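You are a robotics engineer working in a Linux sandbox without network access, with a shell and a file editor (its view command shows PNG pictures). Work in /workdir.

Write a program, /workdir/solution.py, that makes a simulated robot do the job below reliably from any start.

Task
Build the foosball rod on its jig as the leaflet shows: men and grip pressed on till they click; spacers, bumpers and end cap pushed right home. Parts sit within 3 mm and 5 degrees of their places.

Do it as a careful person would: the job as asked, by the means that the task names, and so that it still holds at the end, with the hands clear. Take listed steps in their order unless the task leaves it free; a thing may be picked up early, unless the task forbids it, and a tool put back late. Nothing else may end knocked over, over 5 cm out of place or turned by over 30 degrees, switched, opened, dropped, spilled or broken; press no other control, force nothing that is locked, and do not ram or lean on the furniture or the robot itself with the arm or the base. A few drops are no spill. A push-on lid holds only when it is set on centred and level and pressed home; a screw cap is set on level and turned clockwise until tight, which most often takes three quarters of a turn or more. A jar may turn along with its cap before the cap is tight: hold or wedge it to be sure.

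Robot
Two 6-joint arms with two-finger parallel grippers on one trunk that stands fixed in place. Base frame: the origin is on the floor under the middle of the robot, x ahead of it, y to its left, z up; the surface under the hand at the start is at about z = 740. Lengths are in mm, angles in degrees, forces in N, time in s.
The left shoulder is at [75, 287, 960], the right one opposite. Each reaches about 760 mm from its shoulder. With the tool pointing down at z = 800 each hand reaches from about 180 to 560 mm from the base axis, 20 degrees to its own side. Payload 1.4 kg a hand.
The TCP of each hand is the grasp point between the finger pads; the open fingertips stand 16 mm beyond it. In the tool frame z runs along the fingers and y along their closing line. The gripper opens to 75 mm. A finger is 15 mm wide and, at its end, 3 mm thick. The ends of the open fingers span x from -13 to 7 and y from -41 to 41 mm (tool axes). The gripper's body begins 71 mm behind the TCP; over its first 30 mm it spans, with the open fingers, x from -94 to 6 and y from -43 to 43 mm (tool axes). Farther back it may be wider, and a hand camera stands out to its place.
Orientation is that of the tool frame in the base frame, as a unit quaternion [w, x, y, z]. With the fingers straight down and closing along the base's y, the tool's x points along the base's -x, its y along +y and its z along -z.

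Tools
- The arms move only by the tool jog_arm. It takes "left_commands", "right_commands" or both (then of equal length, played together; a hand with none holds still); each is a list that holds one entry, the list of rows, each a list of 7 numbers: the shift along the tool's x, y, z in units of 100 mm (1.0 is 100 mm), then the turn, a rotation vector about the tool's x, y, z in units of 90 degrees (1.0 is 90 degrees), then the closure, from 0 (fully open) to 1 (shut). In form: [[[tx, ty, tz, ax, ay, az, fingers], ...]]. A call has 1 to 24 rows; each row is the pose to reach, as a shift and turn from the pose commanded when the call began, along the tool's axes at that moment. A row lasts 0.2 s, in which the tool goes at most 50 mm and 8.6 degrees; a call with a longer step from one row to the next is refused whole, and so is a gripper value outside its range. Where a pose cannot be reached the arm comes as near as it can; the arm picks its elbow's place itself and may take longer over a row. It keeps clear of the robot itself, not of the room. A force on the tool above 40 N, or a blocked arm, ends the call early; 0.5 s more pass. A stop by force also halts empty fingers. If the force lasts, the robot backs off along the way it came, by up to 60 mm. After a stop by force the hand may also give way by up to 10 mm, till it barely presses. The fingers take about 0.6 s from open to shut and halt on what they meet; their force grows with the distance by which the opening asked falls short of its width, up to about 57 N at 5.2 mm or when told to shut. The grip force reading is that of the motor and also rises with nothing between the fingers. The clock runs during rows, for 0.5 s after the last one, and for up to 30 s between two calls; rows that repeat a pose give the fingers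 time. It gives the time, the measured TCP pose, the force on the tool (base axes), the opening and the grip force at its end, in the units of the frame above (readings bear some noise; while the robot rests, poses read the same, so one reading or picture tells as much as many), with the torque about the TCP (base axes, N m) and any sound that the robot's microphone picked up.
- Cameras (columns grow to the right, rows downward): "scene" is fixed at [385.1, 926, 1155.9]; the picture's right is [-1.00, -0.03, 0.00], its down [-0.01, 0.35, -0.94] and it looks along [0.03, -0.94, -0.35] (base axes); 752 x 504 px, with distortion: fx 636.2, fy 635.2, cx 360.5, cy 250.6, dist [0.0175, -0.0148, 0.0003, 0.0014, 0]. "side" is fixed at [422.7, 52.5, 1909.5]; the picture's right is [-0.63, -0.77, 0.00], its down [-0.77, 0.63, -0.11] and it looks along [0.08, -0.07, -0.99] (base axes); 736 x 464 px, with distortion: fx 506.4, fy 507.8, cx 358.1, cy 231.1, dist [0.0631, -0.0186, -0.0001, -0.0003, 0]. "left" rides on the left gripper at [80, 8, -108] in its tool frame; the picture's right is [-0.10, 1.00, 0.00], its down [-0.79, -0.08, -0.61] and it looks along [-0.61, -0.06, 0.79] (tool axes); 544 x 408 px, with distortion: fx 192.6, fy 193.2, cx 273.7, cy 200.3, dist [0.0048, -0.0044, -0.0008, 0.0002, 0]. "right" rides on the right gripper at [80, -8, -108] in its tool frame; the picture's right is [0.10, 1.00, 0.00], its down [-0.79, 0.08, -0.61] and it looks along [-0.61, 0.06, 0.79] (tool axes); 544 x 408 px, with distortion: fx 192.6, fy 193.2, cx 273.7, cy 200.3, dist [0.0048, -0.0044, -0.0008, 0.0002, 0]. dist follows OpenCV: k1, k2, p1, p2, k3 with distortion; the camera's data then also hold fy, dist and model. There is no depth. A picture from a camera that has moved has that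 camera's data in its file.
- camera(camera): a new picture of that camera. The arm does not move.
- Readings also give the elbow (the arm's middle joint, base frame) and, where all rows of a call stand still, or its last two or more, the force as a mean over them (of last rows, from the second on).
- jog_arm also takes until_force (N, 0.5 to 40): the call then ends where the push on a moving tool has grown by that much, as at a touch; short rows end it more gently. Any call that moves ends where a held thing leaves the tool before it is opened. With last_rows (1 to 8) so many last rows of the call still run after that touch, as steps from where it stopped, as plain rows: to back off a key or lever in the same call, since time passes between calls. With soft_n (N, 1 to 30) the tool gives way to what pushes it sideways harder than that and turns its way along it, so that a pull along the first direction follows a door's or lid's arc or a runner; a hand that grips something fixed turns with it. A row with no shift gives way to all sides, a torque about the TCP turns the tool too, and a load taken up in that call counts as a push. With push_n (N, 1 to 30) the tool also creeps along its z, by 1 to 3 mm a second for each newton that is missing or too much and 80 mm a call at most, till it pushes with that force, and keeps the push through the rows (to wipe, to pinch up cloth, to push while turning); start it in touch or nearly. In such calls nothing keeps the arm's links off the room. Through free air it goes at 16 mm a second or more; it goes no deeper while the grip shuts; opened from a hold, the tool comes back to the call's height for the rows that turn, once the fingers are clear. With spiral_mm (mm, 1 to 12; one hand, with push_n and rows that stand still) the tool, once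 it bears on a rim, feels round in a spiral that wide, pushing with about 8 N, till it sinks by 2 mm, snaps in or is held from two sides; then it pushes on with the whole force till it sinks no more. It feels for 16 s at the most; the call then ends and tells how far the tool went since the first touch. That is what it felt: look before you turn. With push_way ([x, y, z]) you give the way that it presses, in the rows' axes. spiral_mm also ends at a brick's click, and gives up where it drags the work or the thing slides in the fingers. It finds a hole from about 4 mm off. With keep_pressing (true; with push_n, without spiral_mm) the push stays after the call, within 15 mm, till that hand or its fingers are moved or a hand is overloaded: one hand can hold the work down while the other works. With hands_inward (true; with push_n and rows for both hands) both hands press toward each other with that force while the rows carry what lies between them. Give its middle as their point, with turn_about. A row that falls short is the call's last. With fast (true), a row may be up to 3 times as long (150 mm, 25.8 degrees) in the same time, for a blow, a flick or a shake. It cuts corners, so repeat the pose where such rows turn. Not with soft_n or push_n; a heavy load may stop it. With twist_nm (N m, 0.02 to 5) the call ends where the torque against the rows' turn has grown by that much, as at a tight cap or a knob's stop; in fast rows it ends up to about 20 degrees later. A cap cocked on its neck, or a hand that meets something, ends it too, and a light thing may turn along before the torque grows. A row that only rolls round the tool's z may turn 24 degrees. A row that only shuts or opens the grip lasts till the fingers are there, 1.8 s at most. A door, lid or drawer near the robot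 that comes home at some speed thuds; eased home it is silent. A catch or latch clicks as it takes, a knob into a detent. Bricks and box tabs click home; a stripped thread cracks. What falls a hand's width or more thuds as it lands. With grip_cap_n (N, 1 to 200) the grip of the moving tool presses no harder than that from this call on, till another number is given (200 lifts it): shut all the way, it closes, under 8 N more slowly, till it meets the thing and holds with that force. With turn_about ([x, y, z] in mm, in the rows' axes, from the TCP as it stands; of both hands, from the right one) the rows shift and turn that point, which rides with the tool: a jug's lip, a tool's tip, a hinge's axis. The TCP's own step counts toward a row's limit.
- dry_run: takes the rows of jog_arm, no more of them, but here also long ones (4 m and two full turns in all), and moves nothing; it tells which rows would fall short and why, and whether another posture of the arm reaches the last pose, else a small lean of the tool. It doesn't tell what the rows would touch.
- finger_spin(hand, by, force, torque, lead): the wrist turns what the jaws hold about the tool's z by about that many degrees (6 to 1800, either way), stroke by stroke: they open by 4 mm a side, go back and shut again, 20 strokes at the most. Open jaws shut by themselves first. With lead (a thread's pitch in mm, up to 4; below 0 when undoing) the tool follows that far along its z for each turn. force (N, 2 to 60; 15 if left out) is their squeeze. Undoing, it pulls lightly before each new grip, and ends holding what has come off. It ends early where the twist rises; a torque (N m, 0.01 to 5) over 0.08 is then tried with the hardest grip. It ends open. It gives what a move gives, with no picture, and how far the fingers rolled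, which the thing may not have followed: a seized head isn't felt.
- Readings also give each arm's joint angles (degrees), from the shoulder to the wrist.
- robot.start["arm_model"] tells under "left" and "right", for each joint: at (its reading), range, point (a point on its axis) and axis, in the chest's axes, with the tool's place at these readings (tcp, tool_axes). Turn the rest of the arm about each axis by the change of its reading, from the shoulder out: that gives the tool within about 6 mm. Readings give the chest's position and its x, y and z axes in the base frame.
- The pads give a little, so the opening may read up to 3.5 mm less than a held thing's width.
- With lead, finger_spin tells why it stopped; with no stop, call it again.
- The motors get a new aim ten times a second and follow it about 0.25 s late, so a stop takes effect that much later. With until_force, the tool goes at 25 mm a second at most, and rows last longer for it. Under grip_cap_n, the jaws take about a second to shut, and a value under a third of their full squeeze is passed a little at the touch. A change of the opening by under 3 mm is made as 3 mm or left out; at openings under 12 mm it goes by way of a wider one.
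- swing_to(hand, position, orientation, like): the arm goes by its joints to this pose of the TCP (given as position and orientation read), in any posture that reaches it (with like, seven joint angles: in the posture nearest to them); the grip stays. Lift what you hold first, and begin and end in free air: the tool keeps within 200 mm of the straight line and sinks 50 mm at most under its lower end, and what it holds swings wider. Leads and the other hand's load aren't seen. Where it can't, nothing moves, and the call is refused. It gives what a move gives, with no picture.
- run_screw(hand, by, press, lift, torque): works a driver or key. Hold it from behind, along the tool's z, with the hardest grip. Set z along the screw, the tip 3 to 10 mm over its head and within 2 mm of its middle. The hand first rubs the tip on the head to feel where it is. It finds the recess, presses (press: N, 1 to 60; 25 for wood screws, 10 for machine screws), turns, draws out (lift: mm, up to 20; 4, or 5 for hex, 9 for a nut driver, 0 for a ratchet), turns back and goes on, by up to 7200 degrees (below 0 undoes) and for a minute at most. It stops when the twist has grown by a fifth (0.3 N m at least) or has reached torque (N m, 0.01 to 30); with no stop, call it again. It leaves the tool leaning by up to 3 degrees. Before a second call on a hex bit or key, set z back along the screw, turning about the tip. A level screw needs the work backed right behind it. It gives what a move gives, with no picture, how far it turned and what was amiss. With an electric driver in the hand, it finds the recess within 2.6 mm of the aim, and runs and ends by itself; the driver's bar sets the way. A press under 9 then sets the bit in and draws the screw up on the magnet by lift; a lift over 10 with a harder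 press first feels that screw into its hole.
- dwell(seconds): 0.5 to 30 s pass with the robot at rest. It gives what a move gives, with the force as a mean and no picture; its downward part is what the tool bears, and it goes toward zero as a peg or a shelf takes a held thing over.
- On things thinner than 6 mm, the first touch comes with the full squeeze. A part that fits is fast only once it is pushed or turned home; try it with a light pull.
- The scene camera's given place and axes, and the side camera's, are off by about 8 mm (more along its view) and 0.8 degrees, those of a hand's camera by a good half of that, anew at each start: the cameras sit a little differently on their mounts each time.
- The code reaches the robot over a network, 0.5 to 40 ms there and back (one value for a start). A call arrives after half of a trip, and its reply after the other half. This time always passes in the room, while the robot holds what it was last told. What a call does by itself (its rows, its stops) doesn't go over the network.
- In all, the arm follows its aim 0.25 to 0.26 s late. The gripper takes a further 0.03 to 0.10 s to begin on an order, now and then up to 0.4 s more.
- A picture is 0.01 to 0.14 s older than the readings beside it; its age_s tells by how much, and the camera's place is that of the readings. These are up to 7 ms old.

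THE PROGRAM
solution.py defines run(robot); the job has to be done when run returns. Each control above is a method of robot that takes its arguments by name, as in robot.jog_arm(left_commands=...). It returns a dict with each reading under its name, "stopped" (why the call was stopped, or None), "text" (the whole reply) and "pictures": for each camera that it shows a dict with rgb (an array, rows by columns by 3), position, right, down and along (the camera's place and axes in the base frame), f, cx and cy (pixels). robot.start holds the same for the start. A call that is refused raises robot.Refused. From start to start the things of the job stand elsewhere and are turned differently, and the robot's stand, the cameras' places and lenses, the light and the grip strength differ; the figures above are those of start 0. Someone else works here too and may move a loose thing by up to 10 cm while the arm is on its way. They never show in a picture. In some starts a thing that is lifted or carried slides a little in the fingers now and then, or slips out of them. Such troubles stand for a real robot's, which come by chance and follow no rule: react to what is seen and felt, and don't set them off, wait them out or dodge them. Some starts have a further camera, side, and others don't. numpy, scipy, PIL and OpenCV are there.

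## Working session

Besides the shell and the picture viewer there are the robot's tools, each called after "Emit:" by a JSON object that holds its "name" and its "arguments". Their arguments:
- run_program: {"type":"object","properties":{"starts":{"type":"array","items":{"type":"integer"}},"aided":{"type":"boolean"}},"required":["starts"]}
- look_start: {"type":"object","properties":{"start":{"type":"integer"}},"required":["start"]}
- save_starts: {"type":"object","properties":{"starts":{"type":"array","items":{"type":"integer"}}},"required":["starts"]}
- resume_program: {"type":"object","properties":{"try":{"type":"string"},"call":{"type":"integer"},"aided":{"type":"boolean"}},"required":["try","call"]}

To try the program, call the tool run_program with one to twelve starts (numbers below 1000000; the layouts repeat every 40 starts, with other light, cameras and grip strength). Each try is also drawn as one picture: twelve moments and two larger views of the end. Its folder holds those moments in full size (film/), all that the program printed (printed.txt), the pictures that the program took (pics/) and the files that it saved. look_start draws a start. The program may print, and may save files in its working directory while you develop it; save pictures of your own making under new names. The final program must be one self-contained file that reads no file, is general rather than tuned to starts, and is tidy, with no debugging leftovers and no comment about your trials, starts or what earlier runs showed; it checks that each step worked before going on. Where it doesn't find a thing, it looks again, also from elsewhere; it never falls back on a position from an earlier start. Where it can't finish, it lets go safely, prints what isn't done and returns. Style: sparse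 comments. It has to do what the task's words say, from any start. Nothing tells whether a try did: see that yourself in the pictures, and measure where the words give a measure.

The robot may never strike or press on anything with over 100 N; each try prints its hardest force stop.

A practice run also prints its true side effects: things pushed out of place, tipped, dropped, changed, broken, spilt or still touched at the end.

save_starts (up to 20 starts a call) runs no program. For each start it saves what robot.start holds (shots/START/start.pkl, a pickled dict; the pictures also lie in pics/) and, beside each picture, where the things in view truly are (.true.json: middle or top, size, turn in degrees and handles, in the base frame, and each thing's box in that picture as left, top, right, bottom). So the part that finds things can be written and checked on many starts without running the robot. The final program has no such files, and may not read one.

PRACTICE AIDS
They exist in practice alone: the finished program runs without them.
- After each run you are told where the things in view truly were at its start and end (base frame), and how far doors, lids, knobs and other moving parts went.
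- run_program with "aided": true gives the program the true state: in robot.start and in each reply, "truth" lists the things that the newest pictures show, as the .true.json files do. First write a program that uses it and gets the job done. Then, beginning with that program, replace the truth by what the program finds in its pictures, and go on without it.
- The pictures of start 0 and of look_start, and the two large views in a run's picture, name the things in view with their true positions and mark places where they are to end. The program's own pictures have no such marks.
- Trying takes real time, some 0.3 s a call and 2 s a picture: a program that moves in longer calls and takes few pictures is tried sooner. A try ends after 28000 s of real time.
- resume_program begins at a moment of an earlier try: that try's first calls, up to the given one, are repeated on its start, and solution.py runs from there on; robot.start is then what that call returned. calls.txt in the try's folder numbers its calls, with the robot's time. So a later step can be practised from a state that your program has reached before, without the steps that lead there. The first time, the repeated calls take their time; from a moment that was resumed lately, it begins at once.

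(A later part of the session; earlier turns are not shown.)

```bash
cd /workdir; cp -r src src_bak_027; ls; wc -l src/*; ls runs | tail -30
```

```text
build.py
crop.py
dev
mont.py
pics
runs
shots
solution.py
src
src_bak_023
src_bak_023b
src_bak_026
src_bak_027
src_old1
start0
v
   154 src/a_base.py
   297 src/b_vision.py
    95 src/c_shapes.py
   224 src/d_arm.py
   188 src/e_plan.py
   342 src/f_find.py
   271 src/g_job.py
   612 src/h_steps.py
  2183 total
023_start4
023_start6
023_start7
023_start9
024_start11
025_start11
026_start1
026_start16
026_start18
026_start30
026_start31
026_start32
026_start33
026_start34
026_start35
026_start37
026_start6
026_start7
027_start38
027_start39
027_start40
027_start45
027_start48
027_start52
027_start53
027_start57
027_start59
027_start60
027_start61
027_start73
```

```bash
cd /workdir; cat src/h_steps.py
```

```text
# ---------------------------------------------------------------- the steps

SEATS = pose(np.c_[0 * NESTS, NESTS, 0 * NESTS + AXIS])
ROD_SEAT = pose([0, 0, AXIS])
ROLLS = np.arange(-10, 66, 5.0)
PUSH = {"spacer": 6, "bumper": 14, "cap": 17, "grip": 30}
FLEX = 0.47  # mm a newton by which the readings run ahead of a tool that pushes


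class Job(Cell):

    # -------- laying a thing where it can be taken better

    def shell_spots(self, thing):
        """Free places on the table, with the shell level or else aslant, and the cost of fitting it from each."""
        G, middle = GRASPS[thing.kind], MIDDLES[thing.kind]
        relief = Relief([*self.bodies([thing]), (ROD, ROD_SEAT)])
        x, y, yaw = grid((-150, -135, -120, -80), np.arange(-440, 441, 20), (0, -20, 20, -45, 45, -75, 75)).T
        spots = pose(np.c_[x, y, 0 * x + 7 - middle[2]], rz(yaw))
        feet = carry(spots, np.r_[thing.shape.hull[::3], thing.shape.middles])
        free = (relief.clearance(feet * [1, 1, 0], 8) > -0.5) & (feet[..., 0].min(1) > TABLE_EDGE + 18)
        spots, yaw, tools = spots[free], yaw[free], G.tools[G.final & (G.openings > 40)]
        seats = SEATS[self.free_seats(thing.kind) or [2]]
        onward = np.min([(access(a, spots[:, None] @ tools, relief, 44) + access(a, seats[:, None] @ tools, BARE, 38).min(0)).min(1)
                         for a in self.arms], 0)
        cost = np.minimum(onward, 6) + np.abs(yaw) / 200 + norm(place(spots) - place(thing.pose), axis=1) / 2000
        best = np.argsort(cost)[:200]
        options = [(spots[best], cost[best])]
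        for roll, pitch in ((0, 0), (45, 0), (-45, 0), *((0, s * a) for a in (12, 25, 40, 55, 70) for s in (1, -1))):
            M = spots[best[::2]] @ twist(np.r_[ORIGIN, roll, pitch, 0], [HEAD if pitch > 0 else FOOT, 0, middle[2]])
            lift = 4 - carry(M, thing.shape.hull)[..., 2].min(1)
            options.append((shifted(M, np.outer(lift, EZ)), cost[best[::2]] + 2 + abs(roll + pitch) / 30))
        return [np.concatenate(column) for column in zip(*options)]

    def tube_spots(self, thing, in_hand, s):
        """Ways to stand the tube in a free cradle, or to lay it on the table, on that side."""
        relief, shape = self.relief(thing), thing.shape
        yaw, lean = grid((-90, 0, 90), np.arange(-40, 53, 15 if abs(in_hand[1, 2]) > 0.7 else 2)).T
        R = rz(yaw) @ ry(-lean) @ DOWN @ pose(R=in_hand)
        slope = np.degrees(np.arcsin(np.abs(R[:, 2, 2]).clip(0, 1)))
        askew = np.minimum(slope, 90 - slope)
        rests = -carry(R, shape.hull)[..., 2].min(1)
        heights = np.maximum(rests, 1 - carry(R @ inv(in_hand), finger_points(40))[..., 2].min(1))
        # Laid on its side, it may roll.
        costs = 1 + 0.5 * (slope < 45) + askew / 8 + (heights - rests) / 3
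        options = []
        for x, y in grid((-165, -135), np.arange(-60, 320, 40) * s):
            if relief.clearance(np.array([[x, y, 0]]), int(shape.half) + 30) > -0.5:
                options += [(shifted(R[k], [x, y, heights[k]]), costs[k] - y * s / 1000) for k in np.flatnonzero((askew < 2) | (lean % 10 == 0))]
        for x, y, z in [CRADLES[kind] for kind in (("spacer", "bumper") if shape.bore else (thing.kind,))]:
            if relief.clearance(np.array([[x, y * s, 18]]), 18) > -0.5:
                options += [(shifted(M, [x, y * s, z]), 0) for M in R[(slope < 2) & (np.abs(R[:, 1, 2]) > 0.9)]]
        return np.array([M for M, _ in options]).reshape(-1, 4, 4), np.array([cost for _, cost in options])

    def best_spot(self, arm, thing, in_hand, s, relief, spots=None):
        """Where to put the thing, held like that, and the cost."""
        spots, cost = self.tube_spots(thing, in_hand, s) if thing.kind in TUBES else spots or self.shell_spots(thing)
        if not len(spots):
            return None, np.inf
        cost = cost + access(arm, spots @ inv(in_hand), relief, 40)
        return spots[cost.argmin()], cost.min()

    def restage(self, thing, s=1):
        G, relief, options = GRASPS[thing.kind], self.relief(thing), []
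        spots = None if thing.kind in TUBES else self.shell_spots(thing)
        for arm in self.arms:
            picks = self.picks(arm, thing)
            for k in np.argsort(picks)[:min(80, np.isfinite(picks).sum())]:
                if all(picks[k] < cost - 0.5 for cost, _, _ in options):
                    in_hand = as_gripped(thing.kind, inv(G.tools[k]))
                    options.append((picks[k] + self.best_spot(arm, thing, in_hand, s, relief, spots)[1], arm, k))
        cost, arm, k = min(options, key=lambda o: o[0], default=(np.inf, None, None))
        if not np.isfinite(cost):
            return self.shove(thing)
        print(f"restage {thing.kind} at {place(thing.pose).round()} {arm.name} grasp {k} cost {cost:.1f}")  #D
        self.pick(arm, thing, G.tools[k], G.openings[k])
        self.set_aside(arm, s)

    def shoves(self, thing):
        """Ways to push the thing over the table, best first: cost, point, direction and length."""
        G, relief, floor, options = GRASPS[thing.kind], self.relief(thing), self.relief(thing, self.rod), []
        edges = carry(thing.pose, thing.shape.points) - thing.middle
        for heading, aside, length in itertools.product(range(0, 360, 30), (0, -25, 25), (25, 50, 75)):
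            way, across = rz(heading)[:3, :2].T
            met = edges[np.abs(edges @ across - aside) < 3] @ way
            if not len(met):
                continue
            point = thing.middle * [1, 1, 0] + way * met.min() + across * aside
            poses = pushed(thing.pose, thing.middle, point, way, length)
            swept = carry(poses, thing.shape.hull)
            if floor.clearance(swept, 0).min() > -2 and swept[-1, :, 0].min() > TABLE_EDGE + 25 and np.abs(swept[-1, :, 1]).max() < 585:
                cost = min((access(arm, poses[-1] @ G.tools, relief, G.openings) + G.costs).min() for arm in self.arms)
                rolling = norm(np.cross(way, thing.pose[:3, 2])) * (thing.kind in TUBES and abs(thing.pose[2, 2]) < 0.7)
                options.append((min(cost, 9 + way[0]) + length / 80 + 2 * rolling, point, way, length))
        return sorted(options, key=lambda o: o[0])

    def shove(self, thing):
        """Pushes a thing that the jaws can't get at, with the shut fingertips, toward where they can."""
        around, relief = self.relief(), self.relief(thing)
        lean, yaw, roll = grid(np.arange(0, 64, 6), np.arange(-90, 91, 15), np.arange(0, 360, 45)).T
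        tips = rz(yaw) @ ry(-lean) @ DOWN @ rz(roll) @ pose([-0.4, 0, -16])
        tips = shifted(tips, np.outer(thing.middle[2] / 2 - 2 - carry(tips, finger_points(0))[..., 2].min(1), EZ))
        for _, point, way, length in self.shoves(thing):
            options = []
            for arm, room in itertools.product(self.arms, (7, 15, 25)):
                starts, ends = shifted(tips, point - way * room), shifted(tips, point + way * length)
                costs = access(arm, starts, around, 0) + lean / 60 + room / 20
                for k in np.argsort(costs)[:min(8, np.isfinite(costs).sum())]:
                    turns = norm(gap(tips, tips[k])[:, 3:], axis=1)
                    onward = access(arm, ends[turns < 25], relief, 0) + turns[turns < 25] / 40
                    options.append((costs[k] + onward.min(), arm, starts[k], ends[turns < 25][onward.argmin()]))
            cost, arm, start, end = min(options, key=lambda o: o[0], default=[np.inf] * 4)
            if cost < 6:
                break
        else:
            self.lose(thing, "lies where it can't be taken")
        print(f"shove {thing.kind} at {place(thing.pose).round()} {point.round()} {way.round(1)} {length} {arm.name} {gap(end, start).round()} {cost:.1f}")  #D
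        if "plan" in dir(self): return self.plan(thing, pushed(thing.pose, thing.middle, point, way, length)[-1])  #D
        self.travel(arm, shifted(start, EZ * 30), 0)
        self.look(arm)
        settle({arm: start}, 1.5, 3)
        arm.slide(end, 4)
        arm.stay()
        arm.slide(shifted(arm.goal, EZ * 35 - way * 10), 8)
        self.things.remove(thing)
        self.setbacks += 1
        self.take_stock()

    def set_aside(self, arm, s):
        spot, cost = self.best_spot(arm, arm.held, arm.in_hand, s, self.relief(arm.held))
        if not np.isfinite(cost):
            raise Trouble(f"there is no place to put the {NAMES[arm.held.kind]}")
        print("    stage at", place(spot), rotvec(spot).round(), cost)  #D
        self.put_down(arm, spot)

    # -------- shells

    def free_seats(self, kind):
        taken = [t.pose[1, 3] for t in self.things if t.kind == kind and t.fitted]
        return [j for j, y in enumerate(NESTS) if all(abs(y - other) > 50 for other in taken)]

    def fit_shell(self, kind):
        """Fits the shell that costs least, or else lays one where it can be taken for fitting."""
        G, free, shells = GRASPS[kind], self.free_seats(kind), self.loose(kind)
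        if not shells:
            raise Trouble(f"a {NAMES[kind]} wasn't found")
        picks = {(t, arm): self.picks(arm, t) for t in shells for arm in self.arms}
        fits = {arm: np.where(G.final, access(arm, SEATS[free][:, None] @ G.tools, BARE, 38), np.inf) for arm in self.arms}
        table = np.array([np.min([(picks[t, arm] + fits[arm]).min(1) for arm in self.arms], 0) for t in shells])
        rows, columns = linear_sum_assignment(np.minimum(table, 4))
        i, j = min(zip(rows, columns), key=lambda pair: table[pair])
        if table[i, j] >= 4:
            return self.restage(min(shells, key=lambda t: min(picks[t, arm].min() for arm in self.arms)))
        thing = shells[i]
        arm = min(self.arms, key=lambda a: (picks[thing, a] + fits[a][j]).min())
        k = (picks[thing, arm] + fits[arm][j]).argmin()
        print(f"{kind} at {place(thing.pose)[:2].round()} {angle(*thing.pose[:2, 0]):.0f} {arm.name} grasp {k} -> {free[j]}")  #D
        self.pick(arm, thing, G.tools[k], G.openings[k])
        self.seat_shell(arm, SEATS[free[j]])

    def seat_shell(self, arm, seat):
        thing, plain = arm.held, arm.held.kind == "plain"
        self.travel(arm, shifted(seat @ inv(arm.in_hand), EZ * 22))
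        self.look(arm, SLIP)
        out, across, bias = arm.outward, np.cross(EZ, arm.outward), 0.0
        for attempt in range(4):
            if not np.isfinite(access(arm, (seat @ inv(arm.in_hand))[None], BARE, 38)[0]):
                raise Trouble(f"the {NAMES[thing.kind]} sits badly in the hand")
            # A soft arm that bears down creeps outward, so the shell starts short of its place and is swept over it.
            start = shifted(seat, across * bias - out * (1.5 + 0.7 * attempt))
            self.hover(arm, shifted(start, EZ * (7 if plain else 9)))
            tool, t = start @ inv(arm.in_hand), np.arange(18)
            way = arm.way(tool, 2.5)
            wobble = np.outer(sin(t * 72) * np.minimum(t, 17 - t).clip(0, 2) * (1 + 0.2 * attempt), across)
            sweep = shifted(tool, np.outer(np.minimum(t / 15, 1) * (4.5 + attempt), out))
            arm.follow([*way, *sweep], np.outer(np.r_[np.zeros(len(way)), np.full(18, 1.5)], -EZ),
                       np.r_[np.zeros((len(way), 6)), arm.inch(wobble)])
            self.look(arm)
            miss = gap(thing.pose, seat)
            print("    down", miss.round(1), arm.force.round(1))  #D
            if in_nest(miss, 0) if plain else miss[2] < 2.6 + 0.5 * attempt and self.snap(arm):
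                break
            bias = np.clip(bias - 0.6 * miss[:3] @ across, -3, 3)
        else:
            raise Trouble(f"the {NAMES[thing.kind]} doesn't go home")
        self.let_go(arm)
        thing.fitted, thing.pose = not plain, seat
        view = self.look(arm)
        if plain:
            self.refind(thing, view, spread(1.5, 2))
            miss = gap(thing.pose, seat)
            print("    left at", miss.round(1))  #D
            if not in_nest(miss, 0.2 * self.setbacks):
                raise Trouble("a plain shell isn't down in its nest")
            thing.fitted, thing.pose = True, shifted(seat, miss[:3].clip(-0.8, 0.8) * [1, 1, 0])

    def hover(self, arm, goal):
        """Brings the held shell to the goal, by sight."""
        arm.slide(goal @ inv(arm.in_hand), 6)
        for _ in range(3):
            settle({arm: goal @ inv(arm.in_hand)}, (0.7, 0.7, 2.5), 4)
            self.look(arm)
            print("    over", gap(arm.held.pose, goal).round(1))  #D
            if norm(gap(arm.held.pose, goal)[:2]) < 1:
                return

    def snap(self, arm):
        """Presses in harder and harder strokes, partly along the fingers to spare the wrist, till the halves click."""
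        way = arm.goal[:3, 2] * [0.5, 0.5, 0] - EZ
        for peak in (19, 25, 31):
            stroke = np.r_[np.arange(2.5, peak, 2.5), [peak] * 4, np.arange(peak - 6, 1, -6), 1, 1]
            reply = arm.follow([arm.goal] * len(stroke), np.outer(stroke, way))
            print("    press", peak, arm.force.round(1))  #D
            self.still_held(arm)
            if clicked(reply) or reply["stopped"]:
                break
        return clicked(reply)

    # -------- the rod

    def rod_grasp(self, arm):
        y, lean, tilt, side = grid(np.r_[180, 330:450:20], np.arange(0, 76, 5), (-30, -15, 0, 15), (1, -1)).T
        grasps = pose(np.outer(y * arm.s, EY), ry(-lean) @ rz(90 * arm.s * side) @ DOWN @ ry(tilt)) @ pose([0, 0, -3])
        relief = Relief([(JIG, np.eye(4)), *(t.body for t in self.things)])
        cost = sum(access(arm, M @ grasps, relief, 34) for M in (self.rod.pose, ROD_SEAT))
        cost += (lean + np.abs(tilt)) / 60 + 0.4 * (y > 180) + np.where(side < 0, 0.3, 0.6 * (y > 340))
        print("rod grasp", arm.name, [v[cost.argmin()] for v in (y, lean, tilt, side, cost)])  #D
        if not np.isfinite(cost.min()):
            raise Trouble("the rod is out of reach")
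        return grasps[cost.argmin()]

    def spot_rod(self, views, slack):
        """Sees where the rod is: across by its edges, along by its pins or men. Returns how far that is from its seat."""
        rod, free = self.rod, 0.6 if self.laden else 0.01
        fit = Fit(views, [rod.body], place(rod.pose), spread((0.6, free, 0.6), (0.12, free, 0.12)) * slack ** 2, self.bodies([rod]))
        rod.pose, rod.score = fit.move @ rod.pose, fit.score
        slide, roll, score = find_pins(views, rod.pose)
        if score > 0.38 and not self.laden:
            rod.pose = rod.pose @ pose(slide * EY, ry(roll * (abs(roll) > 35)))
        print(f"    rod {fit.score:.2f} {fit.count} {fit.x.round(1)} pins {slide} {roll} {score:.2f} at {gap(rod.pose, ROD_SEAT).round(1)}")  #D
        return gap(rod.pose, ROD_SEAT)

    def look_at_rod(self, slack=1.0):
        views = [self.look(arm) for arm in self.arms]
        if self.arms[0].held:
            if min(arm.width for arm in self.arms) < 8:
                raise Trouble("the rod slipped out of a hand")
            poses = [arm.tool @ arm.taken for arm in self.arms]
< truncated lines 251-329 >
...s.append(np.mean([arm.tool[1, 3] - M[1, 3] for arm, M in goals.items()]))
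            print("    drawn", round(ends[-1], 1), [(gap(a.tool, M)[:3].round(1), a.force) for a, M in goals.items()])  #D
            caught = k > 0 and abs(ends[-1] - ends[-2]) < 12.5 and abs(ends[-1] + ends[-2]) < 18
            if caught:
                break
        middle = shifted(seat, EY * np.mean(ends[-2:]) * caught)
        play({arm: arm.orders([M] * 6, np.outer(np.linspace(1, 0, 6), pull[-1])) for arm, M in self.holding(middle).items()})
        self.rod.pose = seat
        return caught

    def check_seat(self):
        """Sees from near by whether the rod, with all that is fixed on it, lies in its place."""
        rod = self.rod
        rod.fitted, rod.pose = False, shifted(ROD_SEAT, EZ * 0.5)
        if not self.free_seats("striped"):
            bodies = [(ROD, ROD_SEAT), *(t.body for t in self.things if t.fitted)]
            rod.shape = Shape([(carry(inv(ROD_SEAT) @ M, part), material) for shape, M in bodies
                               for part, material in zip(shape.parts, shape.material)])
        miss = self.spot_rod([view for arm in self.arms for view in self.views_of(arm, (0, 150 * arm.s, AXIS), 170)], 3)
        if rod.score < 0.25 or not rod_is_in(miss, 0.3 * self.setbacks):
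            raise Trouble("the rod isn't down in its place")
        rod.fitted, rod.shape, rod.pose = True, ROD, shifted(ROD_SEAT, EY * miss[1].clip(-0.8, 0.8))
        self.checked = len(self.undone()) == 1

    def release_rod(self):
        for arm in self.arms:
            arm.stay()
            arm.held, arm.load = None, 0
        move({arm: arm.goal for arm in self.arms})
        grip(self.arms, 34)
        move({arm: arm.goal @ pose([0, 0, -35]) for arm in self.arms}, 8)

    # -------- rings, cap and grip

    def threading(self, arm, kind, in_hand, start):
        """The best roll of the hand about the rod for taking a tube, held like that, on from start, and the cost."""
        ys = np.array([start, HOMES[kind] if goes_home(kind, in_hand) else ROD_END - 45])
        tools = on_rod(arm.s, ys[:, None], ROLLS) @ inv(in_hand)
        cost = access(arm, tools, BARE, 36).sum(0) + np.abs(ROLLS) / 60
        cost += np.maximum(min(PUSH[kind], 26) - arm.strength(tools[1], EY), 0) / 4
        return ROLLS[cost.argmin()], cost.min()

    def fit_tube(self, kind, arm):
        """Puts a tube on that arm's end of the rod, or else lays it where it can be taken for that."""
        G, s = GRASPS[kind], arm.s
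        thing = min(self.loose(kind), key=lambda t: norm(place(t.pose) - [-100, 400 * s, 0]) - 300 * t.threaded(s), default=None)
        if thing is None:
            raise Trouble(f"a {NAMES[kind]} wasn't found")
        if thing.threaded(s):
            y = abs(thing.pose[1, 3])
            options = [(*self.threading(arm, kind, inv(G.tools[k]), y), k) for k in range(0, len(G.tools), 96)
                       if G.final[k] and goes_home(kind, inv(G.tools[k]))]
            roll, _, k = min(options, key=lambda o: o[1] + G.costs[o[2]] / 2)
            thing.pose = on_rod(s, y, roll)
            self.take(arm, thing, G.tools[k], G.openings[k])
        else:
            picks = np.where(G.final, self.picks(arm, thing), np.inf)
            start = ROD_END + thing.shape.half + 25
            options = [(*self.threading(arm, kind, as_gripped(kind, inv(G.tools[k])), start), k) for k in np.argsort(picks)[:24]]
            roll, cost, k = min(options, key=lambda o: o[1] + picks[o[2]])
            if cost + picks[k] > 6:
                return self.restage(thing, s)
            print(f"{kind} at {place(thing.pose).round()} {thing.pose[:3, 2].round(2)} {arm.name} grasp {k} cost {cost:.1f}")  #D
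            # The rod's end alone doesn't tell its distance, so the hand first sights the jig from there.
            self.travel(arm, shifted(on_rod(s, start - 195, roll), EZ * 55) @ inv(as_gripped(kind, inv(G.tools[k]))), G.openings[k])
            shot = arm.view(), arm.q, arm.width
            self.pick(arm, thing, G.tools[k], G.openings[k])
            arm.locate(*shot, self.bodies(self.loose()), [])
            roll = self.thread(arm)
        home = goes_home(kind, arm.in_hand)
        done = self.drive(arm, HOMES[kind] if home else ROD_END - 40, home)
        y = max(s * carry(arm.tool, place(arm.in_hand))[1], HOMES[kind])
        self.let_go(arm, -s * EY * 0.6)
        thing.pose = on_rod(s, y, roll)
        self.refind(thing, self.look(arm), spread((0.5, 4, 0.5), 1))
        y = s * thing.pose[1, 3]
        print("    left at", place(thing.pose).round(1), done)  #D
        thing.fitted = done and abs(y - HOMES[kind] + 1) < 3.4 + 0.3 * self.setbacks
        thing.pose = on_rod(s, y, 0)
        self.setbacks += home and not thing.fitted

    def line_up(self, arm, goal):
        """Brings the held tube's mouth to where it is at the goal. Returns the tool's pose for that, and the mouth in the hand."""
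        thing, front = arm.held, EZ * arm.held.shape.half
        for _ in range(3):
            settle({arm: goal @ inv(arm.in_hand)}, (0.7, 1.5, 0.7), 3, carry(arm.in_hand, front))
            self.look(arm)
            miss = carry(thing.pose, front) - carry(goal, front)
            print("    before", miss.round(1), thing.pose[:3, 2].round(2))  #D
            if norm(miss[::2]) < 0.9:
                break
        return goal @ inv(arm.in_hand), carry(arm.in_hand, front)

    def tap(self, arm, touching):
        """Sets the held tube's mouth on the rod's end, as in that pose, and works it on. Returns where it bore if it didn't go."""
        thing, s, t = arm.held, arm.s, np.arange(16)
        tool, mouth = self.line_up(arm, touching @ pose([0, 0, -4]))
        print("    TRUE", place(thing.pose), true_of(arm, thing.kind, place(thing.pose)))  #D
        for stage in range(3):
            landed = (t > 4) | (stage > 0)
            shifts = np.c_[1.5 * sin(t * 72) * landed, 1.5 * sin(t * 96) * landed, np.where(landed, 10, 2 * t + 2)]
            forces = np.interp(16 * stage + t, (10, 15, 31, 47), (0, 2.5, 5.5, 9)).clip(0, PUSH[thing.kind] - 2.5)
            arm.follow([tool] * 16, np.outer(forces, -s * EY), arm.inch(shifts @ touching[:3, :3].T, mouth))
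            self.still_held(arm)
            depth = ROD_END - s * carry(arm.tool, mouth)[1] - FLEX * max(s * arm.force[1], 0)
            print("    enter", forces[-1], round(depth, 1), arm.force, arm.width, true_of(arm, thing.kind, place(thing.pose)))  #D
            if depth > min(thing.shape.half + 5, 13):
                arm.stay()
                return None
            if stage == 0:
                bore = carry(arm.tool, mouth)
                print("    bore", carry(inv(on_rod(s, ROD_END, 0)), bore).round(1), carry(inv(touching), bore).round(1))  #D
        arm.follow([tool, *arm.way(shifted(tool, s * EY * (4 + depth)), 4)], s * EY * depth / 4)
        return bore

    def approach(self, arm):
        """Brings the held tube before the rod's end. Returns the hand's roll and the tube's pose when it touches."""
        thing = arm.held
        roll, cost = self.threading(arm, thing.kind, arm.in_hand, ROD_END + thing.shape.half + 25)
        if abs(arm.in_hand[1, 2]) > 0.7 or not np.isfinite(cost):
            raise Trouble(f"the {NAMES[thing.kind]} sits badly in the hand")
        touching = on_rod(arm.s, ROD_END + thing.shape.half, roll)
        self.travel(arm, touching @ pose([0, 0, -22]) @ inv(arm.in_hand))
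        return roll, touching

    def thread(self, arm):
        """Feels the held tube onto the rod's end, each time where that is now likeliest to be. Returns the hand's roll."""
        thing, planned, doubt = arm.held, None, 0
        spots = grid(np.arange(-7, 7.1, 0.5), np.arange(-4, 4.1, 0.5))
        for _ in range(12):
            if planned is None or norm(gap(arm.in_hand, planned)) > 8:
                (roll, touching), planned = self.approach(arm), arm.in_hand
                hope, drift = 1 / (1 + norm((spots - [0.5, 0]) / [4, 3], axis=1) ** 2) ** 3, np.zeros(2)
            else:
                aim = spots[hope.argmax()]
                print("TAP", aim, drift.round(1))  #D
                bore = self.tap(arm, touching @ pose([*(aim - drift), 0]))
                if bore is None:
                    print("RESULT", carry(inv(touching), carry(arm.tool @ arm.in_hand, EZ * thing.shape.half)).round(1), True)  #D
                    return roll
                bore = carry(inv(touching), bore)[:2]
                hope *= 1 - 0.9 * np.exp(-0.5 * (norm(spots - bore, axis=1) / 1.3) ** 2)
                drift = np.clip(drift + 0.5 * (bore - aim), -3, 3)
            view = self.look(arm, SLIP)
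            doubt += 0 if thing.shape.bore else min(self.backwardness(arm, view) - 0.01, 0.05)
            if doubt > 0.06:
                arm.in_hand = arm.taken = as_gripped(thing.kind, arm.in_hand @ rx(180))
                raise Trouble(f"the {NAMES[thing.kind]} is the wrong way round")
        raise Trouble(f"the {NAMES[thing.kind]} doesn't go on the rod")

    def drive(self, arm, end, firmly):
        """Pushes the held tube along the rod to the end, and firmly against it. Tells whether that went as it should."""
        kind, s, centre = arm.held.kind, arm.s, place(arm.in_hand)
        # The rod guides the tube, so the hand keeps its own line.
        line, push, stroke = shifted(arm.tool, -EY * carry(arm.tool, centre)[1]), 0.0, 12

        def left():
            return s * carry(arm.tool, centre)[1] - end + FLEX * max(s * arm.force[1], 0)

        for _ in range(45):
            # A ring that sticks on the way is cocked, and comes free when it is taken anew.
            before = left()
            most = min(9 if before > 15 and kind != "grip" else PUSH[kind], arm.strength(arm.tool, EY))
            if before < (-12 if firmly else 5):
                break
            stroke = min(stroke, max(before, 5))
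            goal = shifted(line, EY * (carry(arm.tool, centre)[1] - s * stroke))
            way = [*arm.way(goal, 8), *[goal] * (4 if push > 2 and before > 12 else 1)]
            t = np.arange(len(way))[::-1]
            wobble = np.c_[sin(t * 90), 0 * t, sin(t * 120)] * 2 * (push > 2 and before > 12)
            # Leaning down a little keeps the men in their nests.
            reply = arm.follow(way, -push * (s * EY + 0.1 * EZ), arm.inch(wobble, centre), grip_cap_n=max(SQUEEZE[kind], 2.2 * push))
            print("    drive", round(push, 1), round(stroke), round(left(), 1), gap(arm.tool, goal)[[0, 2, 3, 4, 5]].round(1), arm.force, arm.width, true_of(arm, kind, carry(arm.tool, centre)))  #D
            self.still_held(arm)
            if clicked(reply) or reply["stopped"]:
                break
            if before - left() > stroke / 2 and before > 6:
                push, stroke = min(max(s * arm.force[1] - 1, 0), most), min(2 * stroke, 45)
            elif push > most - 0.5:
                break
            else:
                push, stroke = min(push + 3, most), 8
        goal = shifted(line, EY * (carry(arm.tool, centre)[1] + s * FLEX * max(s * arm.force[1], 0)))
        arm.follow([goal] * 2, -s * EY * 2 * firmly)
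        return firmly and (kind != "grip" or clicked(reply))

    # -------- the whole

    def steps(self):
        """The leaflet's steps, each as its name, a test of whether it is done, and a piece of work toward that."""
        def shells(kind):
            return f"the {kind} shells", lambda: not self.free_seats(kind), lambda: self.fit_shell(kind)

        def tube(kind, arm):
            return f"the {arm.name} {NAMES[kind]}", lambda: self.is_on(kind, arm), lambda: self.fit_tube(kind, arm)

        return [shells("plain"), ("the rod", lambda: self.rod.fitted, self.fit_rod), shells("striped"),
                *(tube(kind, arm) for kind in ("spacer", "bumper") for arm in self.arms), *(tube(ENDS[a.name], a) for a in self.arms),
                ("the last check", lambda: self.checked, self.check_seat)]

    def undone(self):
        return [(name, work) for name, done, work in self.steps() if not done()]

    def back_off(self):
        """After a trouble: puts down what is held and lifts the hands."""
        if self.arms[0].held is self.rod:
            self.release_rod()
        for arm in self.arms:
            arm.stay()
            arm.follow([arm.goal] * 4)
            if arm.held and arm.width < 0.6 * arm.span:
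                self.things.remove(arm.held)
                arm.held = None
            if arm.held:
                arm.held.pose = arm.tool @ arm.in_hand
                if arm.held.kind in TUBES and arm.held.threaded(arm.s):
                    self.let_go(arm)
                else:
                    self.set_aside(arm, arm.s)
            else:
                arm.grip(max(arm.opening, 40))
                arm.slide(shifted(arm.goal, upward(arm.goal) * 40))

    def finish(self):
        if self.undone():
            self.back_off()
        for arm in self.arms:
            self.park(arm)

    def build(self):
        self.survey()
        self.work()

    def work(self):
        upset, best = bool(self.missing()), 0
        for _ in range(80):
            if not self.undone():
                return
            checkpoint(self)  #D
            try:
                if upset:
                    self.back_off()
                    if self.setbacks > 1 and self.rod.fitted and not self.free_seats("striped"):
                        self.check_seat()
                    self.take_stock()
                    upset = False
                self.undone()[0][1]()
            except (Trouble, self.robot.Refused) as trouble:
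                print(f"Trouble with {self.undone()[0][0]}: {trouble}.")
                upset, self.setbacks = True, self.setbacks + 1
            count = sum(t.fitted for t in [self.rod, *self.things])
            if count > best:
                best, self.setbacks = count, 0
            if self.setbacks > 6:
                return


def clicked(reply):
    return any(line.startswith("heard") and ("snap" in line or "click" in line) for line in reply["text"].splitlines())


def in_nest(miss, slack):
    return norm(miss[:2]) < 4 and -2.5 < miss[2] < 1.6 + slack and norm(miss[3:5]) < 3.5 + slack and abs(miss[5]) < 4


def rod_is_in(miss, slack):
    return abs(miss[0]) < 2.5 + slack and abs(miss[1]) < 3 + slack and miss[2] + 4.2 * abs(miss[3]) < 2.3 + slack and abs(miss[4]) < 10


def goes_home(kind, in_hand):
    """Whether the hand, holding the tube like that, stays clear of the rod and the men all the way."""
    return not SHAPES[kind].bore or -6 < angle(*in_hand[::2, 2]) < 26


def run(robot):
    job = Job(robot)
    for part in (job.build, job.finish):
        try:
            part()
        except (Trouble, robot.Refused) as trouble:
            print(f"Stopped: {trouble}.")
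    checkpoint(job)  #D
    if job.undone():
        print("Not done:", ", ".join(name for name, _ in job.undone()))
```

```bash
cd /workdir; sed -n 248,332p src/h_steps.py
```

```text
            if min(arm.width for arm in self.arms) < 8:
                raise Trouble("the rod slipped out of a hand")
            poses = [arm.tool @ arm.taken for arm in self.arms]
            ys = [inv(arm.taken)[1, 3] for arm in self.arms]
            a, b = (carry(M, EY * y) for M, y in zip(poses, ys))
            y, x = unit(a - b), unit(np.cross(a - b, poses[0][:3, 2] + poses[1][:3, 2]))
            self.rod.pose = pose((a + b - y * sum(ys)) / 2, np.c_[x, y, np.cross(x, y)])
        miss = self.spot_rod(views, slack)
        for arm in self.arms:
            arm.in_hand = inv(arm.tool) @ self.rod.pose
        return miss

    def holding(self, M):
        """The poses of both hands that put the rod at M."""
        return {arm: M @ inv(arm.in_hand) for arm in self.arms}

    def bear(self, load):
        for arm in self.arms:
            arm.load = load

    def fit_rod(self):
        for thing in self.loose():
            x, y, _ = carry(thing.pose, thing.shape.hull).T
            if x.min() < 22 and x.max() > -22 and np.abs(y).min() < ROD_END + 70 and not self.laden:
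                return self.restage(thing, np.sign(y.mean()))
        grasps = {arm: self.rod_grasp(arm) for arm in self.arms}
        for arm, grasp in grasps.items():
            self.travel(arm, shifted(self.rod.pose @ grasp @ pose([0, 0, -25]), EZ * 25), 34)
        self.look_at_rod(2)
        move({arm: self.rod.pose @ grasp @ pose([0, 0, -22]) for arm, grasp in grasps.items()})
        self.look_at_rod()
        goals = {arm: self.rod.pose @ grasp for arm, grasp in grasps.items()}
        move(goals, 6)
        settle(goals, 1.2, 3)
        grip(self.arms, 0)
        print("    gripped", [(a.width, a.force) for a in self.arms])  #D
        if not all(11 < arm.width < 20 for arm in self.arms):
            raise Trouble("the jaws missed the rod")
        for arm in self.arms:
            arm.held, arm.span = self.rod, arm.width
            arm.in_hand = arm.taken = inv(arm.tool) @ self.rod.pose
        self.carry_rod(ROD_SEAT)
        for roll in (0, 0) if self.laden else (0, 8, -8, 0, 16, -16):
            if self.seat_rod(ROD_SEAT @ ry(roll)):
                self.release_rod()
                return self.check_seat()
        if not self.laden:
            self.carry_rod(ROD_REST)
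            self.lower_rod(ROD_REST)
        raise Trouble("the rod doesn't go home")

    def carry_rod(self, M):
        """Lifts the rod and brings it over M."""
        self.bear(3.5 if self.laden else 2.5)
        here, height = self.rod.pose, max(self.rod.pose[2, 3] + 20, 80 - 15 * self.laden)
        move(self.holding(shifted(here, EZ * (height - here[2, 3]))), 10)
        move(self.holding(shifted(M, EZ * (height - M[2, 3]))), 12)
        self.look_at_rod(3)

    def lower_rod(self, M):
        """Brings the rod to just over M, by sight, and sets it down."""
        over = shifted(M, EZ * 10)
        self.bear(3.5 if self.laden else 2.5)
        move(self.holding(over), 6)
        for _ in range(3):
            settle(self.holding(over), (0.8, 1.2, 2), 3)
            self.look_at_rod()
            miss = gap(self.rod.pose, over)
            if abs(miss[0]) + 4.2 * abs(miss[5]) < 1.5 and abs(miss[1]) < 2:
                break
        move(self.holding(M), 2.5)
        self.bear(0.8)

    def seat_rod(self, seat):
        """Sets the rod down and draws it to and fro till its pins drop in. Tells whether they then hold it both ways."""
        self.lower_rod(seat)
        goals, t, ends = self.holding(seat), np.arange(24), []
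        shake = np.outer(1.5 * sin(t * 75), EX)
        for k in range(5):
            pull = np.outer(np.interp(t, (0, 21), (-0.5 * (k > 0), 1)) * 3.3 * (-1) ** k, EY)
            play({arm: arm.orders([M] * 24, pull) + arm.inch(shake) for arm, M in goals.items()})
            ends.append(np.mean([arm.tool[1, 3] - M[1, 3] for arm, M in goals.items()]))
            print("    drawn", round(ends[-1], 1), [(gap(a.tool, M)[:3].round(1), a.force) for a, M in goals.items()])  #D
            caught = k > 0 and abs(ends[-1] - ends[-2]) < 12.5 and abs(ends[-1] + ends[-2]) < 18
            if caught:
```

```bash
cd /workdir; cat src/g_job.py
```

```text
# ---------------------------------------------------------------- seeing, moving and handling

SLIP = spread((3, 0.5, 4), (1, 10, 1))
NAMES = {"plain": "plain shell", "striped": "striped shell", "spacer": "spacer", "bumper": "bumper", "cap": "end cap", "grip": "grip"}
SQUEEZE = {"spacer": 30, "bumper": 12, "cap": 12, "grip": 25}


class Cell:
    """The two arms, what is known of the things, and the skills that all steps share."""

    def __init__(self, robot):
        self.robot, self.arms = robot, [Arm(robot, name) for name in SIDE]
        self.things, self.rod = [], Thing("rod", ROD_REST)
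        self.setbacks, self.checked, self.rng = 0, False, np.random.default_rng(0)

    @property
    def laden(self):
        """Whether the rod's shape stands for the men and all else on it, as it does while they are out of place."""
        return self.rod.shape is not ROD

    def loose(self, kind=None):
        return [t for t in self.things if not t.fitted and kind in (None, t.kind)]

    def bodies(self, but=()):
        things, held = self.loose() if self.laden else self.things, [arm.held for arm in self.arms]
        return [(JIG, np.eye(4)), *(t.body for t in [self.rod, *things] if t not in but and t not in held)]

    def relief(self, *but):
        return Relief(self.bodies(but))

    def picks(self, arm, thing):
        """The cost of each grasp on the thing, shuffled a little after setbacks so that others get a turn."""
        G = GRASPS[thing.kind]
        whim = self.rng.random(len(G.costs)) * 0.25 * min(self.setbacks, 4)
        return access(arm, thing.pose @ G.tools, self.relief(thing), G.openings) + G.costs + whim

    # -------- seeing

    def held_shape(self, arm):
        thing = arm.held
        if thing.kind in TUBES and thing.shape.material[0] == BLACK and abs(arm.taken[1, 2]) < 0.7:
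            return tube_shape(*TUBES[thing.kind], squash=min(1, arm.width / 2 / thing.shape.radius))
        return thing.shape

    def check_hold(self, arm, view, wide):
        """Sees how the held thing sits: near where it was taken, or else within the wide prior."""
        thing, shape, jig = arm.held, self.held_shape(arm), [(JIG, inv(arm.tool))]
        narrow = spread((0.5, 0.2, 1.3), (0.3, 2, 0.3)) if thing.kind in TUBES else spread((1.2, 0.5, 1.2), (1, 3, 1))
        view.pose, view.hand = arm.mount, hand_bodies(np.eye(4), arm.width)

        def trial(M, cov, doubt, seek=True, share=1):
            fit = Fit([view], [(shape, M)], PIVOT, cov * share, jig, most=500, seek=seek)
            return fit.score - doubt * (1 + share * fit.surprise ** 2 / 5), fit, M

        trials = [trial(arm.taken, narrow, 0, False), trial(arm.in_hand, narrow, 0.02, False), trial(arm.taken, narrow, 0.03)]
        if wide is not None or max(t[0] for t in trials) < 0.3:
            trials += [trial(arm.in_hand, SLIP if wide is None else wide, 0.09, share=share) for share in (0.25, 1)]
        _, fit, M = max(trials, key=lambda t: t[0])
        print(f"    in hand {[t[1] for t in trials].index(fit)} {fit.score:.2f} {fit.count} {fit.x.round(1)}", *(f"{t[1].score:.2f}" for t in trials))  #D
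        thing.score = fit.score
        if fit.score > 0.3:
            arm.in_hand = fit.move @ M
            if fit is not trials[0][1] or fit.surprise > 2.5:
                arm.taken = arm.in_hand

    def look(self, arm, wide=None):
        """Takes a picture, and from it how the held thing sits and where the hand is."""
        view = arm.view()
        if arm.held and arm.held is not self.rod:
            self.still_held(arm)
            self.check_hold(arm, view, wide)
        loose = self.loose() + [self.rod] * (self.rod.pose is not ROD_REST and not self.rod.fitted)
        fit = arm.locate(view, arm.q, arm.width, self.bodies(loose), [t.body for t in loose if t is not arm.held])
        print(f"    look {arm.name} {fit.score:.2f} {fit.count} {fit.x.round(1)} sd {np.sqrt(np.diag(fit.cov))[:3].round(2)}")  #D
        if arm.held and arm.held is not self.rod:
            arm.held.pose = arm.tool @ arm.in_hand
        return view

    def backwardness(self, arm, view):
        """How much better the held cap or grip suits the view with its chamfered, closed end leading."""
        shape, M = self.held_shape(arm), arm.held.pose
        ahead, back = (Fit([view], [(shape, P)], place(M), spread(1, 2), most=500).score for P in (M, M @ rx(180)))
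        print(f"    backward {back - ahead:.2f}")  #D
        return back - ahead

    def still_held(self, arm):
        if arm.held and arm.width < 0.6 * arm.span:
            thing, arm.held = arm.held, None
            self.lose(thing, "slipped out of the hand")

    def lose(self, thing, why):
        self.things.remove(thing)
        raise Trouble(f"the {NAMES[thing.kind]} {why}")

    def refind(self, thing, view, slack):
        fit = best_fit([view], [thing.body], thing.middle, slack, self.bodies([thing]))
        print(f"    refind {fit.score:.2f} {fit.count} {fit.x.round(1)}")  #D
        if fit.score < 0.24:
            self.lose(thing, "isn't where it was expected")
        thing.pose = fit.move @ thing.pose
        if thing.kind in TUBES and thing.pose[2, 3] < 38:
            thing.pose = at_rest(thing.kind, thing.pose)

    def survey(self):
        """Finds the jig, how each arm errs, and the loose parts."""
        jig = find_jig(View(self.robot.start["pictures"]["scene"]))[0]
        print("jig", place(jig).round())  #D
        views = []
        for arm in self.arms:
            arm.base = inv(jig)
            arm.stay()
        for arm in self.arms:
            shots = []
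            for y, opening in ((110, 75), (290, 30), (440, 55)):
                self.travel(arm, viewpoint(arm, np.array([-105, y * arm.s, 0]), 320, self.relief()), opening)
                shots.append((arm.view(), arm.q, arm.width))
                arm.find_fingers(shots[-1][0], arm.width)
            print("mount", gap(arm.mount, arm.told_mount).round(1))  #D
            for shot in shots + shots[:1]:
                fit = arm.locate(*shot, self.bodies(), [])
                print(f"    survey {arm.name} {fit.score:.2f} {fit.count} {fit.x.round(1)}")  #D
            views += [shot[0] for shot in shots]
            arm.stay()
        self.list_parts(views)

    def missing(self):
        kinds = ["plain", "striped"] * 5 + ["spacer", "bumper"] * 2 + ["cap", "grip"]
        for thing in self.things:
            if thing.kind in kinds:
                kinds.remove(thing.kind)
        return kinds

    def views_of(self, arm, point, distance, yaws=(0, -30, 30)):
        """A picture of that place, or none if the camera can't get there."""
        M = viewpoint(arm, np.array(point, float), distance, self.relief(), yaws)
        if M is None:
            return []
        self.travel(arm, M, 75)
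        return [self.look(arm)]

    def list_parts(self, views):
        """Keeps the things that the views show in their places and finds the rest, the doubtful ones from near by."""
        for thing in self.loose() if self.rod.fitted or self.laden else self.things[:]:
            best = best_views(views, carry(thing.pose, thing.shape.hull))
            fit = Fit(best, [thing.body], thing.middle, spread(1, 1), self.bodies([thing]), most=200, seek=False)
            if fit.score < 0.35:
                print(f"   gone {thing.kind} {place(thing.pose).round()} {fit.score:.2f}")  #D
                self.things.remove(thing)
        for arm in self.arms if self.rod.fitted else []:
            kind = next((kind for kind in ("spacer", "bumper", ENDS[arm.name]) if not self.is_on(kind, arm)), None)
            if kind in self.missing():
                near = [view for y in (300, 420) for view in self.views_of(arm, (0, y * arm.s, AXIS), 170)]
                self.things += filter(None, [find_threaded(kind, arm.s, near, self.bodies())])
        doubtful = [t for t in self.add_missing(views) if t.kind in TUBES or t.score < 0.53 or not t.flat]
        spots = np.array([t.middle for t in doubtful])
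        while len(spots):
            near = norm(spots - spots[0], axis=1) < 105
            point, spots = spots[near].mean(0), spots[~near]
            for yaw in (-80, 0, 80):
                views += self.views_of(self.arms[int(point[1] < 0)], point, 190, np.array([1, 0.6]) * yaw * np.sign(point[1]))
        if doubtful:
            self.things = [t for t in self.things if t not in doubtful]
            self.add_missing(views)
        print("missing", self.missing())  #D

    def add_missing(self, views):
        count = len(self.things)
        for find in (find_shells, find_tubes):
            self.things += find(self.missing(), views, self.bodies())
        return self.things[count:]

    def is_on(self, kind, arm):
        return any(t.kind == kind and t.fitted and t.threaded(arm.s) for t in self.things)

    def take_stock(self):
        """Looks over the loose parts anew, and from more places while some are missing."""
        views = []
        for x, distance, ys in ((-105, 320, (110, 290, 440)), (20, 260, (80, 260, 430)), (-150, 220, (70, 230, 390, 520))):
            for arm, y in itertools.product(self.arms, ys):
                views += self.views_of(arm, (x, y * arm.s, 0), distance)
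            self.list_parts(views)
            if not self.missing():
                return

    # -------- moving

    def park(self, arm):
        home = arm.base @ pose([270, 390 * arm.s, 960], DOWN)
        if norm(place(home) - place(arm.goal)) > 30:
            arm.trim = np.zeros(6)
            arm.follow(route(arm, home, self.relief()))

    def travel(self, arm, M, opening=None):
        for other in self.arms:
            if other is not arm and arm.s * (M[1, 3] - other.goal[1, 3]) < 330:
                self.park(other)
        path = route(arm, M, self.relief())
        if opening is not None:
            arm.opening = opening
        arm.trim = np.zeros(6)
        if arm.follow(path)["stopped"]:
            self.still_held(arm)
            raise Trouble("the hand was stopped on its way")
        print("    travel", gap(arm.tool, M).round(1))  #D
        # A miss in free air tells how far the robot's commanded pose has strayed from the one kept here.
        share = 1 if norm(gap(arm.tool, M) * [1, 1, 1, 3, 3, 3]) > 9 else 0.3
        arm.aim = links(joints(arm.aim, arm.s)[0] + (arm.q - arm.asked) * share, arm.s)[-1]

    def take(self, arm, thing, grasp, opening):
        """Comes down on the thing, watching it, and shuts the jaws."""
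        slack = spread((3, 3, 1), 6) if thing.kind in TUBES else spread((3, 3, 0.7), (1, 1, 3)) if thing.flat else spread((3, 3, 2), 3)
        if thing.kind in TUBES and thing.threaded(arm.s):
            slack = spread((0.3, 3, 0.3), 0.3)
        tool = thing.pose @ grasp
        up = upward(tool)
        self.travel(arm, shifted(tool @ pose([0, 0, -25]), up * 35), opening)
        self.refind(thing, self.look(arm), slack)
        arm.slide(shifted(thing.pose @ grasp, up * 18), 20)
        self.refind(thing, self.look(arm), slack / 2)
        tool = thing.pose @ grasp
        settle({arm: shifted(tool, up * 18)}, (1.2, 1.2, 4), 2)
        arm.slide(tool, 6)
        settle({arm: tool}, (1.5, 2, 1.5), 2)
        arm.shut(SQUEEZE.get(thing.kind, 200))
        print("    gripped", arm.width, 0, gap(arm.tool, tool).round(1))  #D
        if arm.width < 6:
            self.lose(thing, "wasn't between the jaws")
        arm.held, arm.trim, M = thing, np.zeros(6), inv(arm.tool) @ thing.pose
        if thing.kind in ("spacer", "bumper") and arm.width < 2 * thing.shape.half + 1:
            M = pose(place(M), rx(90))
        arm.in_hand = arm.taken = as_gripped(thing.kind, M)

    def pick(self, arm, thing, grasp, opening):
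        self.take(arm, thing, grasp, opening)
        arm.slide(shifted(arm.goal, EZ * 30))
        if thing.kind in TUBES:
            self.look(arm, spread((2, 1, 2), (2, 6, 2)))
            return
        skew = angle(np.abs(grasp[1:3, 1]).max(), abs(grasp[0, 1]))
        self.look(arm, spread((2 + skew / 10, 1 + skew / 20, 2), (2, 6, 2 + skew * 0.4)))
        if thing.score < 0.3:
            arm.slide(shifted(arm.goal, -EZ * 30), 6)
            self.lose(self.let_go(arm), "can't be made out in the hand")

    def let_go(self, arm, force=None):
        """Opens the jaws, at rest or leaning on with a slight force, and draws the hand away."""
        thing = arm.held
        thing.pose = arm.tool @ arm.in_hand
        if force is None:
            arm.stay()
        arm.follow([arm.goal] * 2, ORIGIN if force is None else force)
        wide = 2 * thing.shape.radius if thing.kind in TUBES and abs(arm.in_hand[1, 2]) < 0.7 else arm.width
        arm.grip(wide + 9)
        arm.held, up = None, upward(arm.goal)
        arm.follow([*arm.way(shifted(arm.goal, up * 22), 7)[:-1], *[shifted(arm.goal @ pose([0, 0, -15]), up * 35)] * 2])
        return thing

    def put_down(self, arm, spot):
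        self.travel(arm, shifted(spot @ inv(arm.in_hand), EZ * 20))
        self.look(arm, SLIP)
        if arm.held.kind in TUBES:
            settle({arm: shifted(spot @ inv(arm.in_hand), EZ * 12)}, (1.5, 1.5, 4), 2)
        arm.slide(shifted(spot @ inv(arm.in_hand), -EZ * 4), 6)
        thing, slack = self.let_go(arm), spread((3, 3, 1.5), (3, 3, 4))
        if thing.kind not in TUBES:
            thing.pose, slack = laid_flat(thing.kind, thing.pose), spread((4, 4, 0.7), (1, 1, 5))
        aslant = thing.kind not in TUBES and spot[2, 2] < cos(10)
        for view in self.views_of(arm, thing.middle, 200) if aslant else [self.look(arm)]:
            self.refind(thing, view, slack * (1 + 3 * aslant))
```

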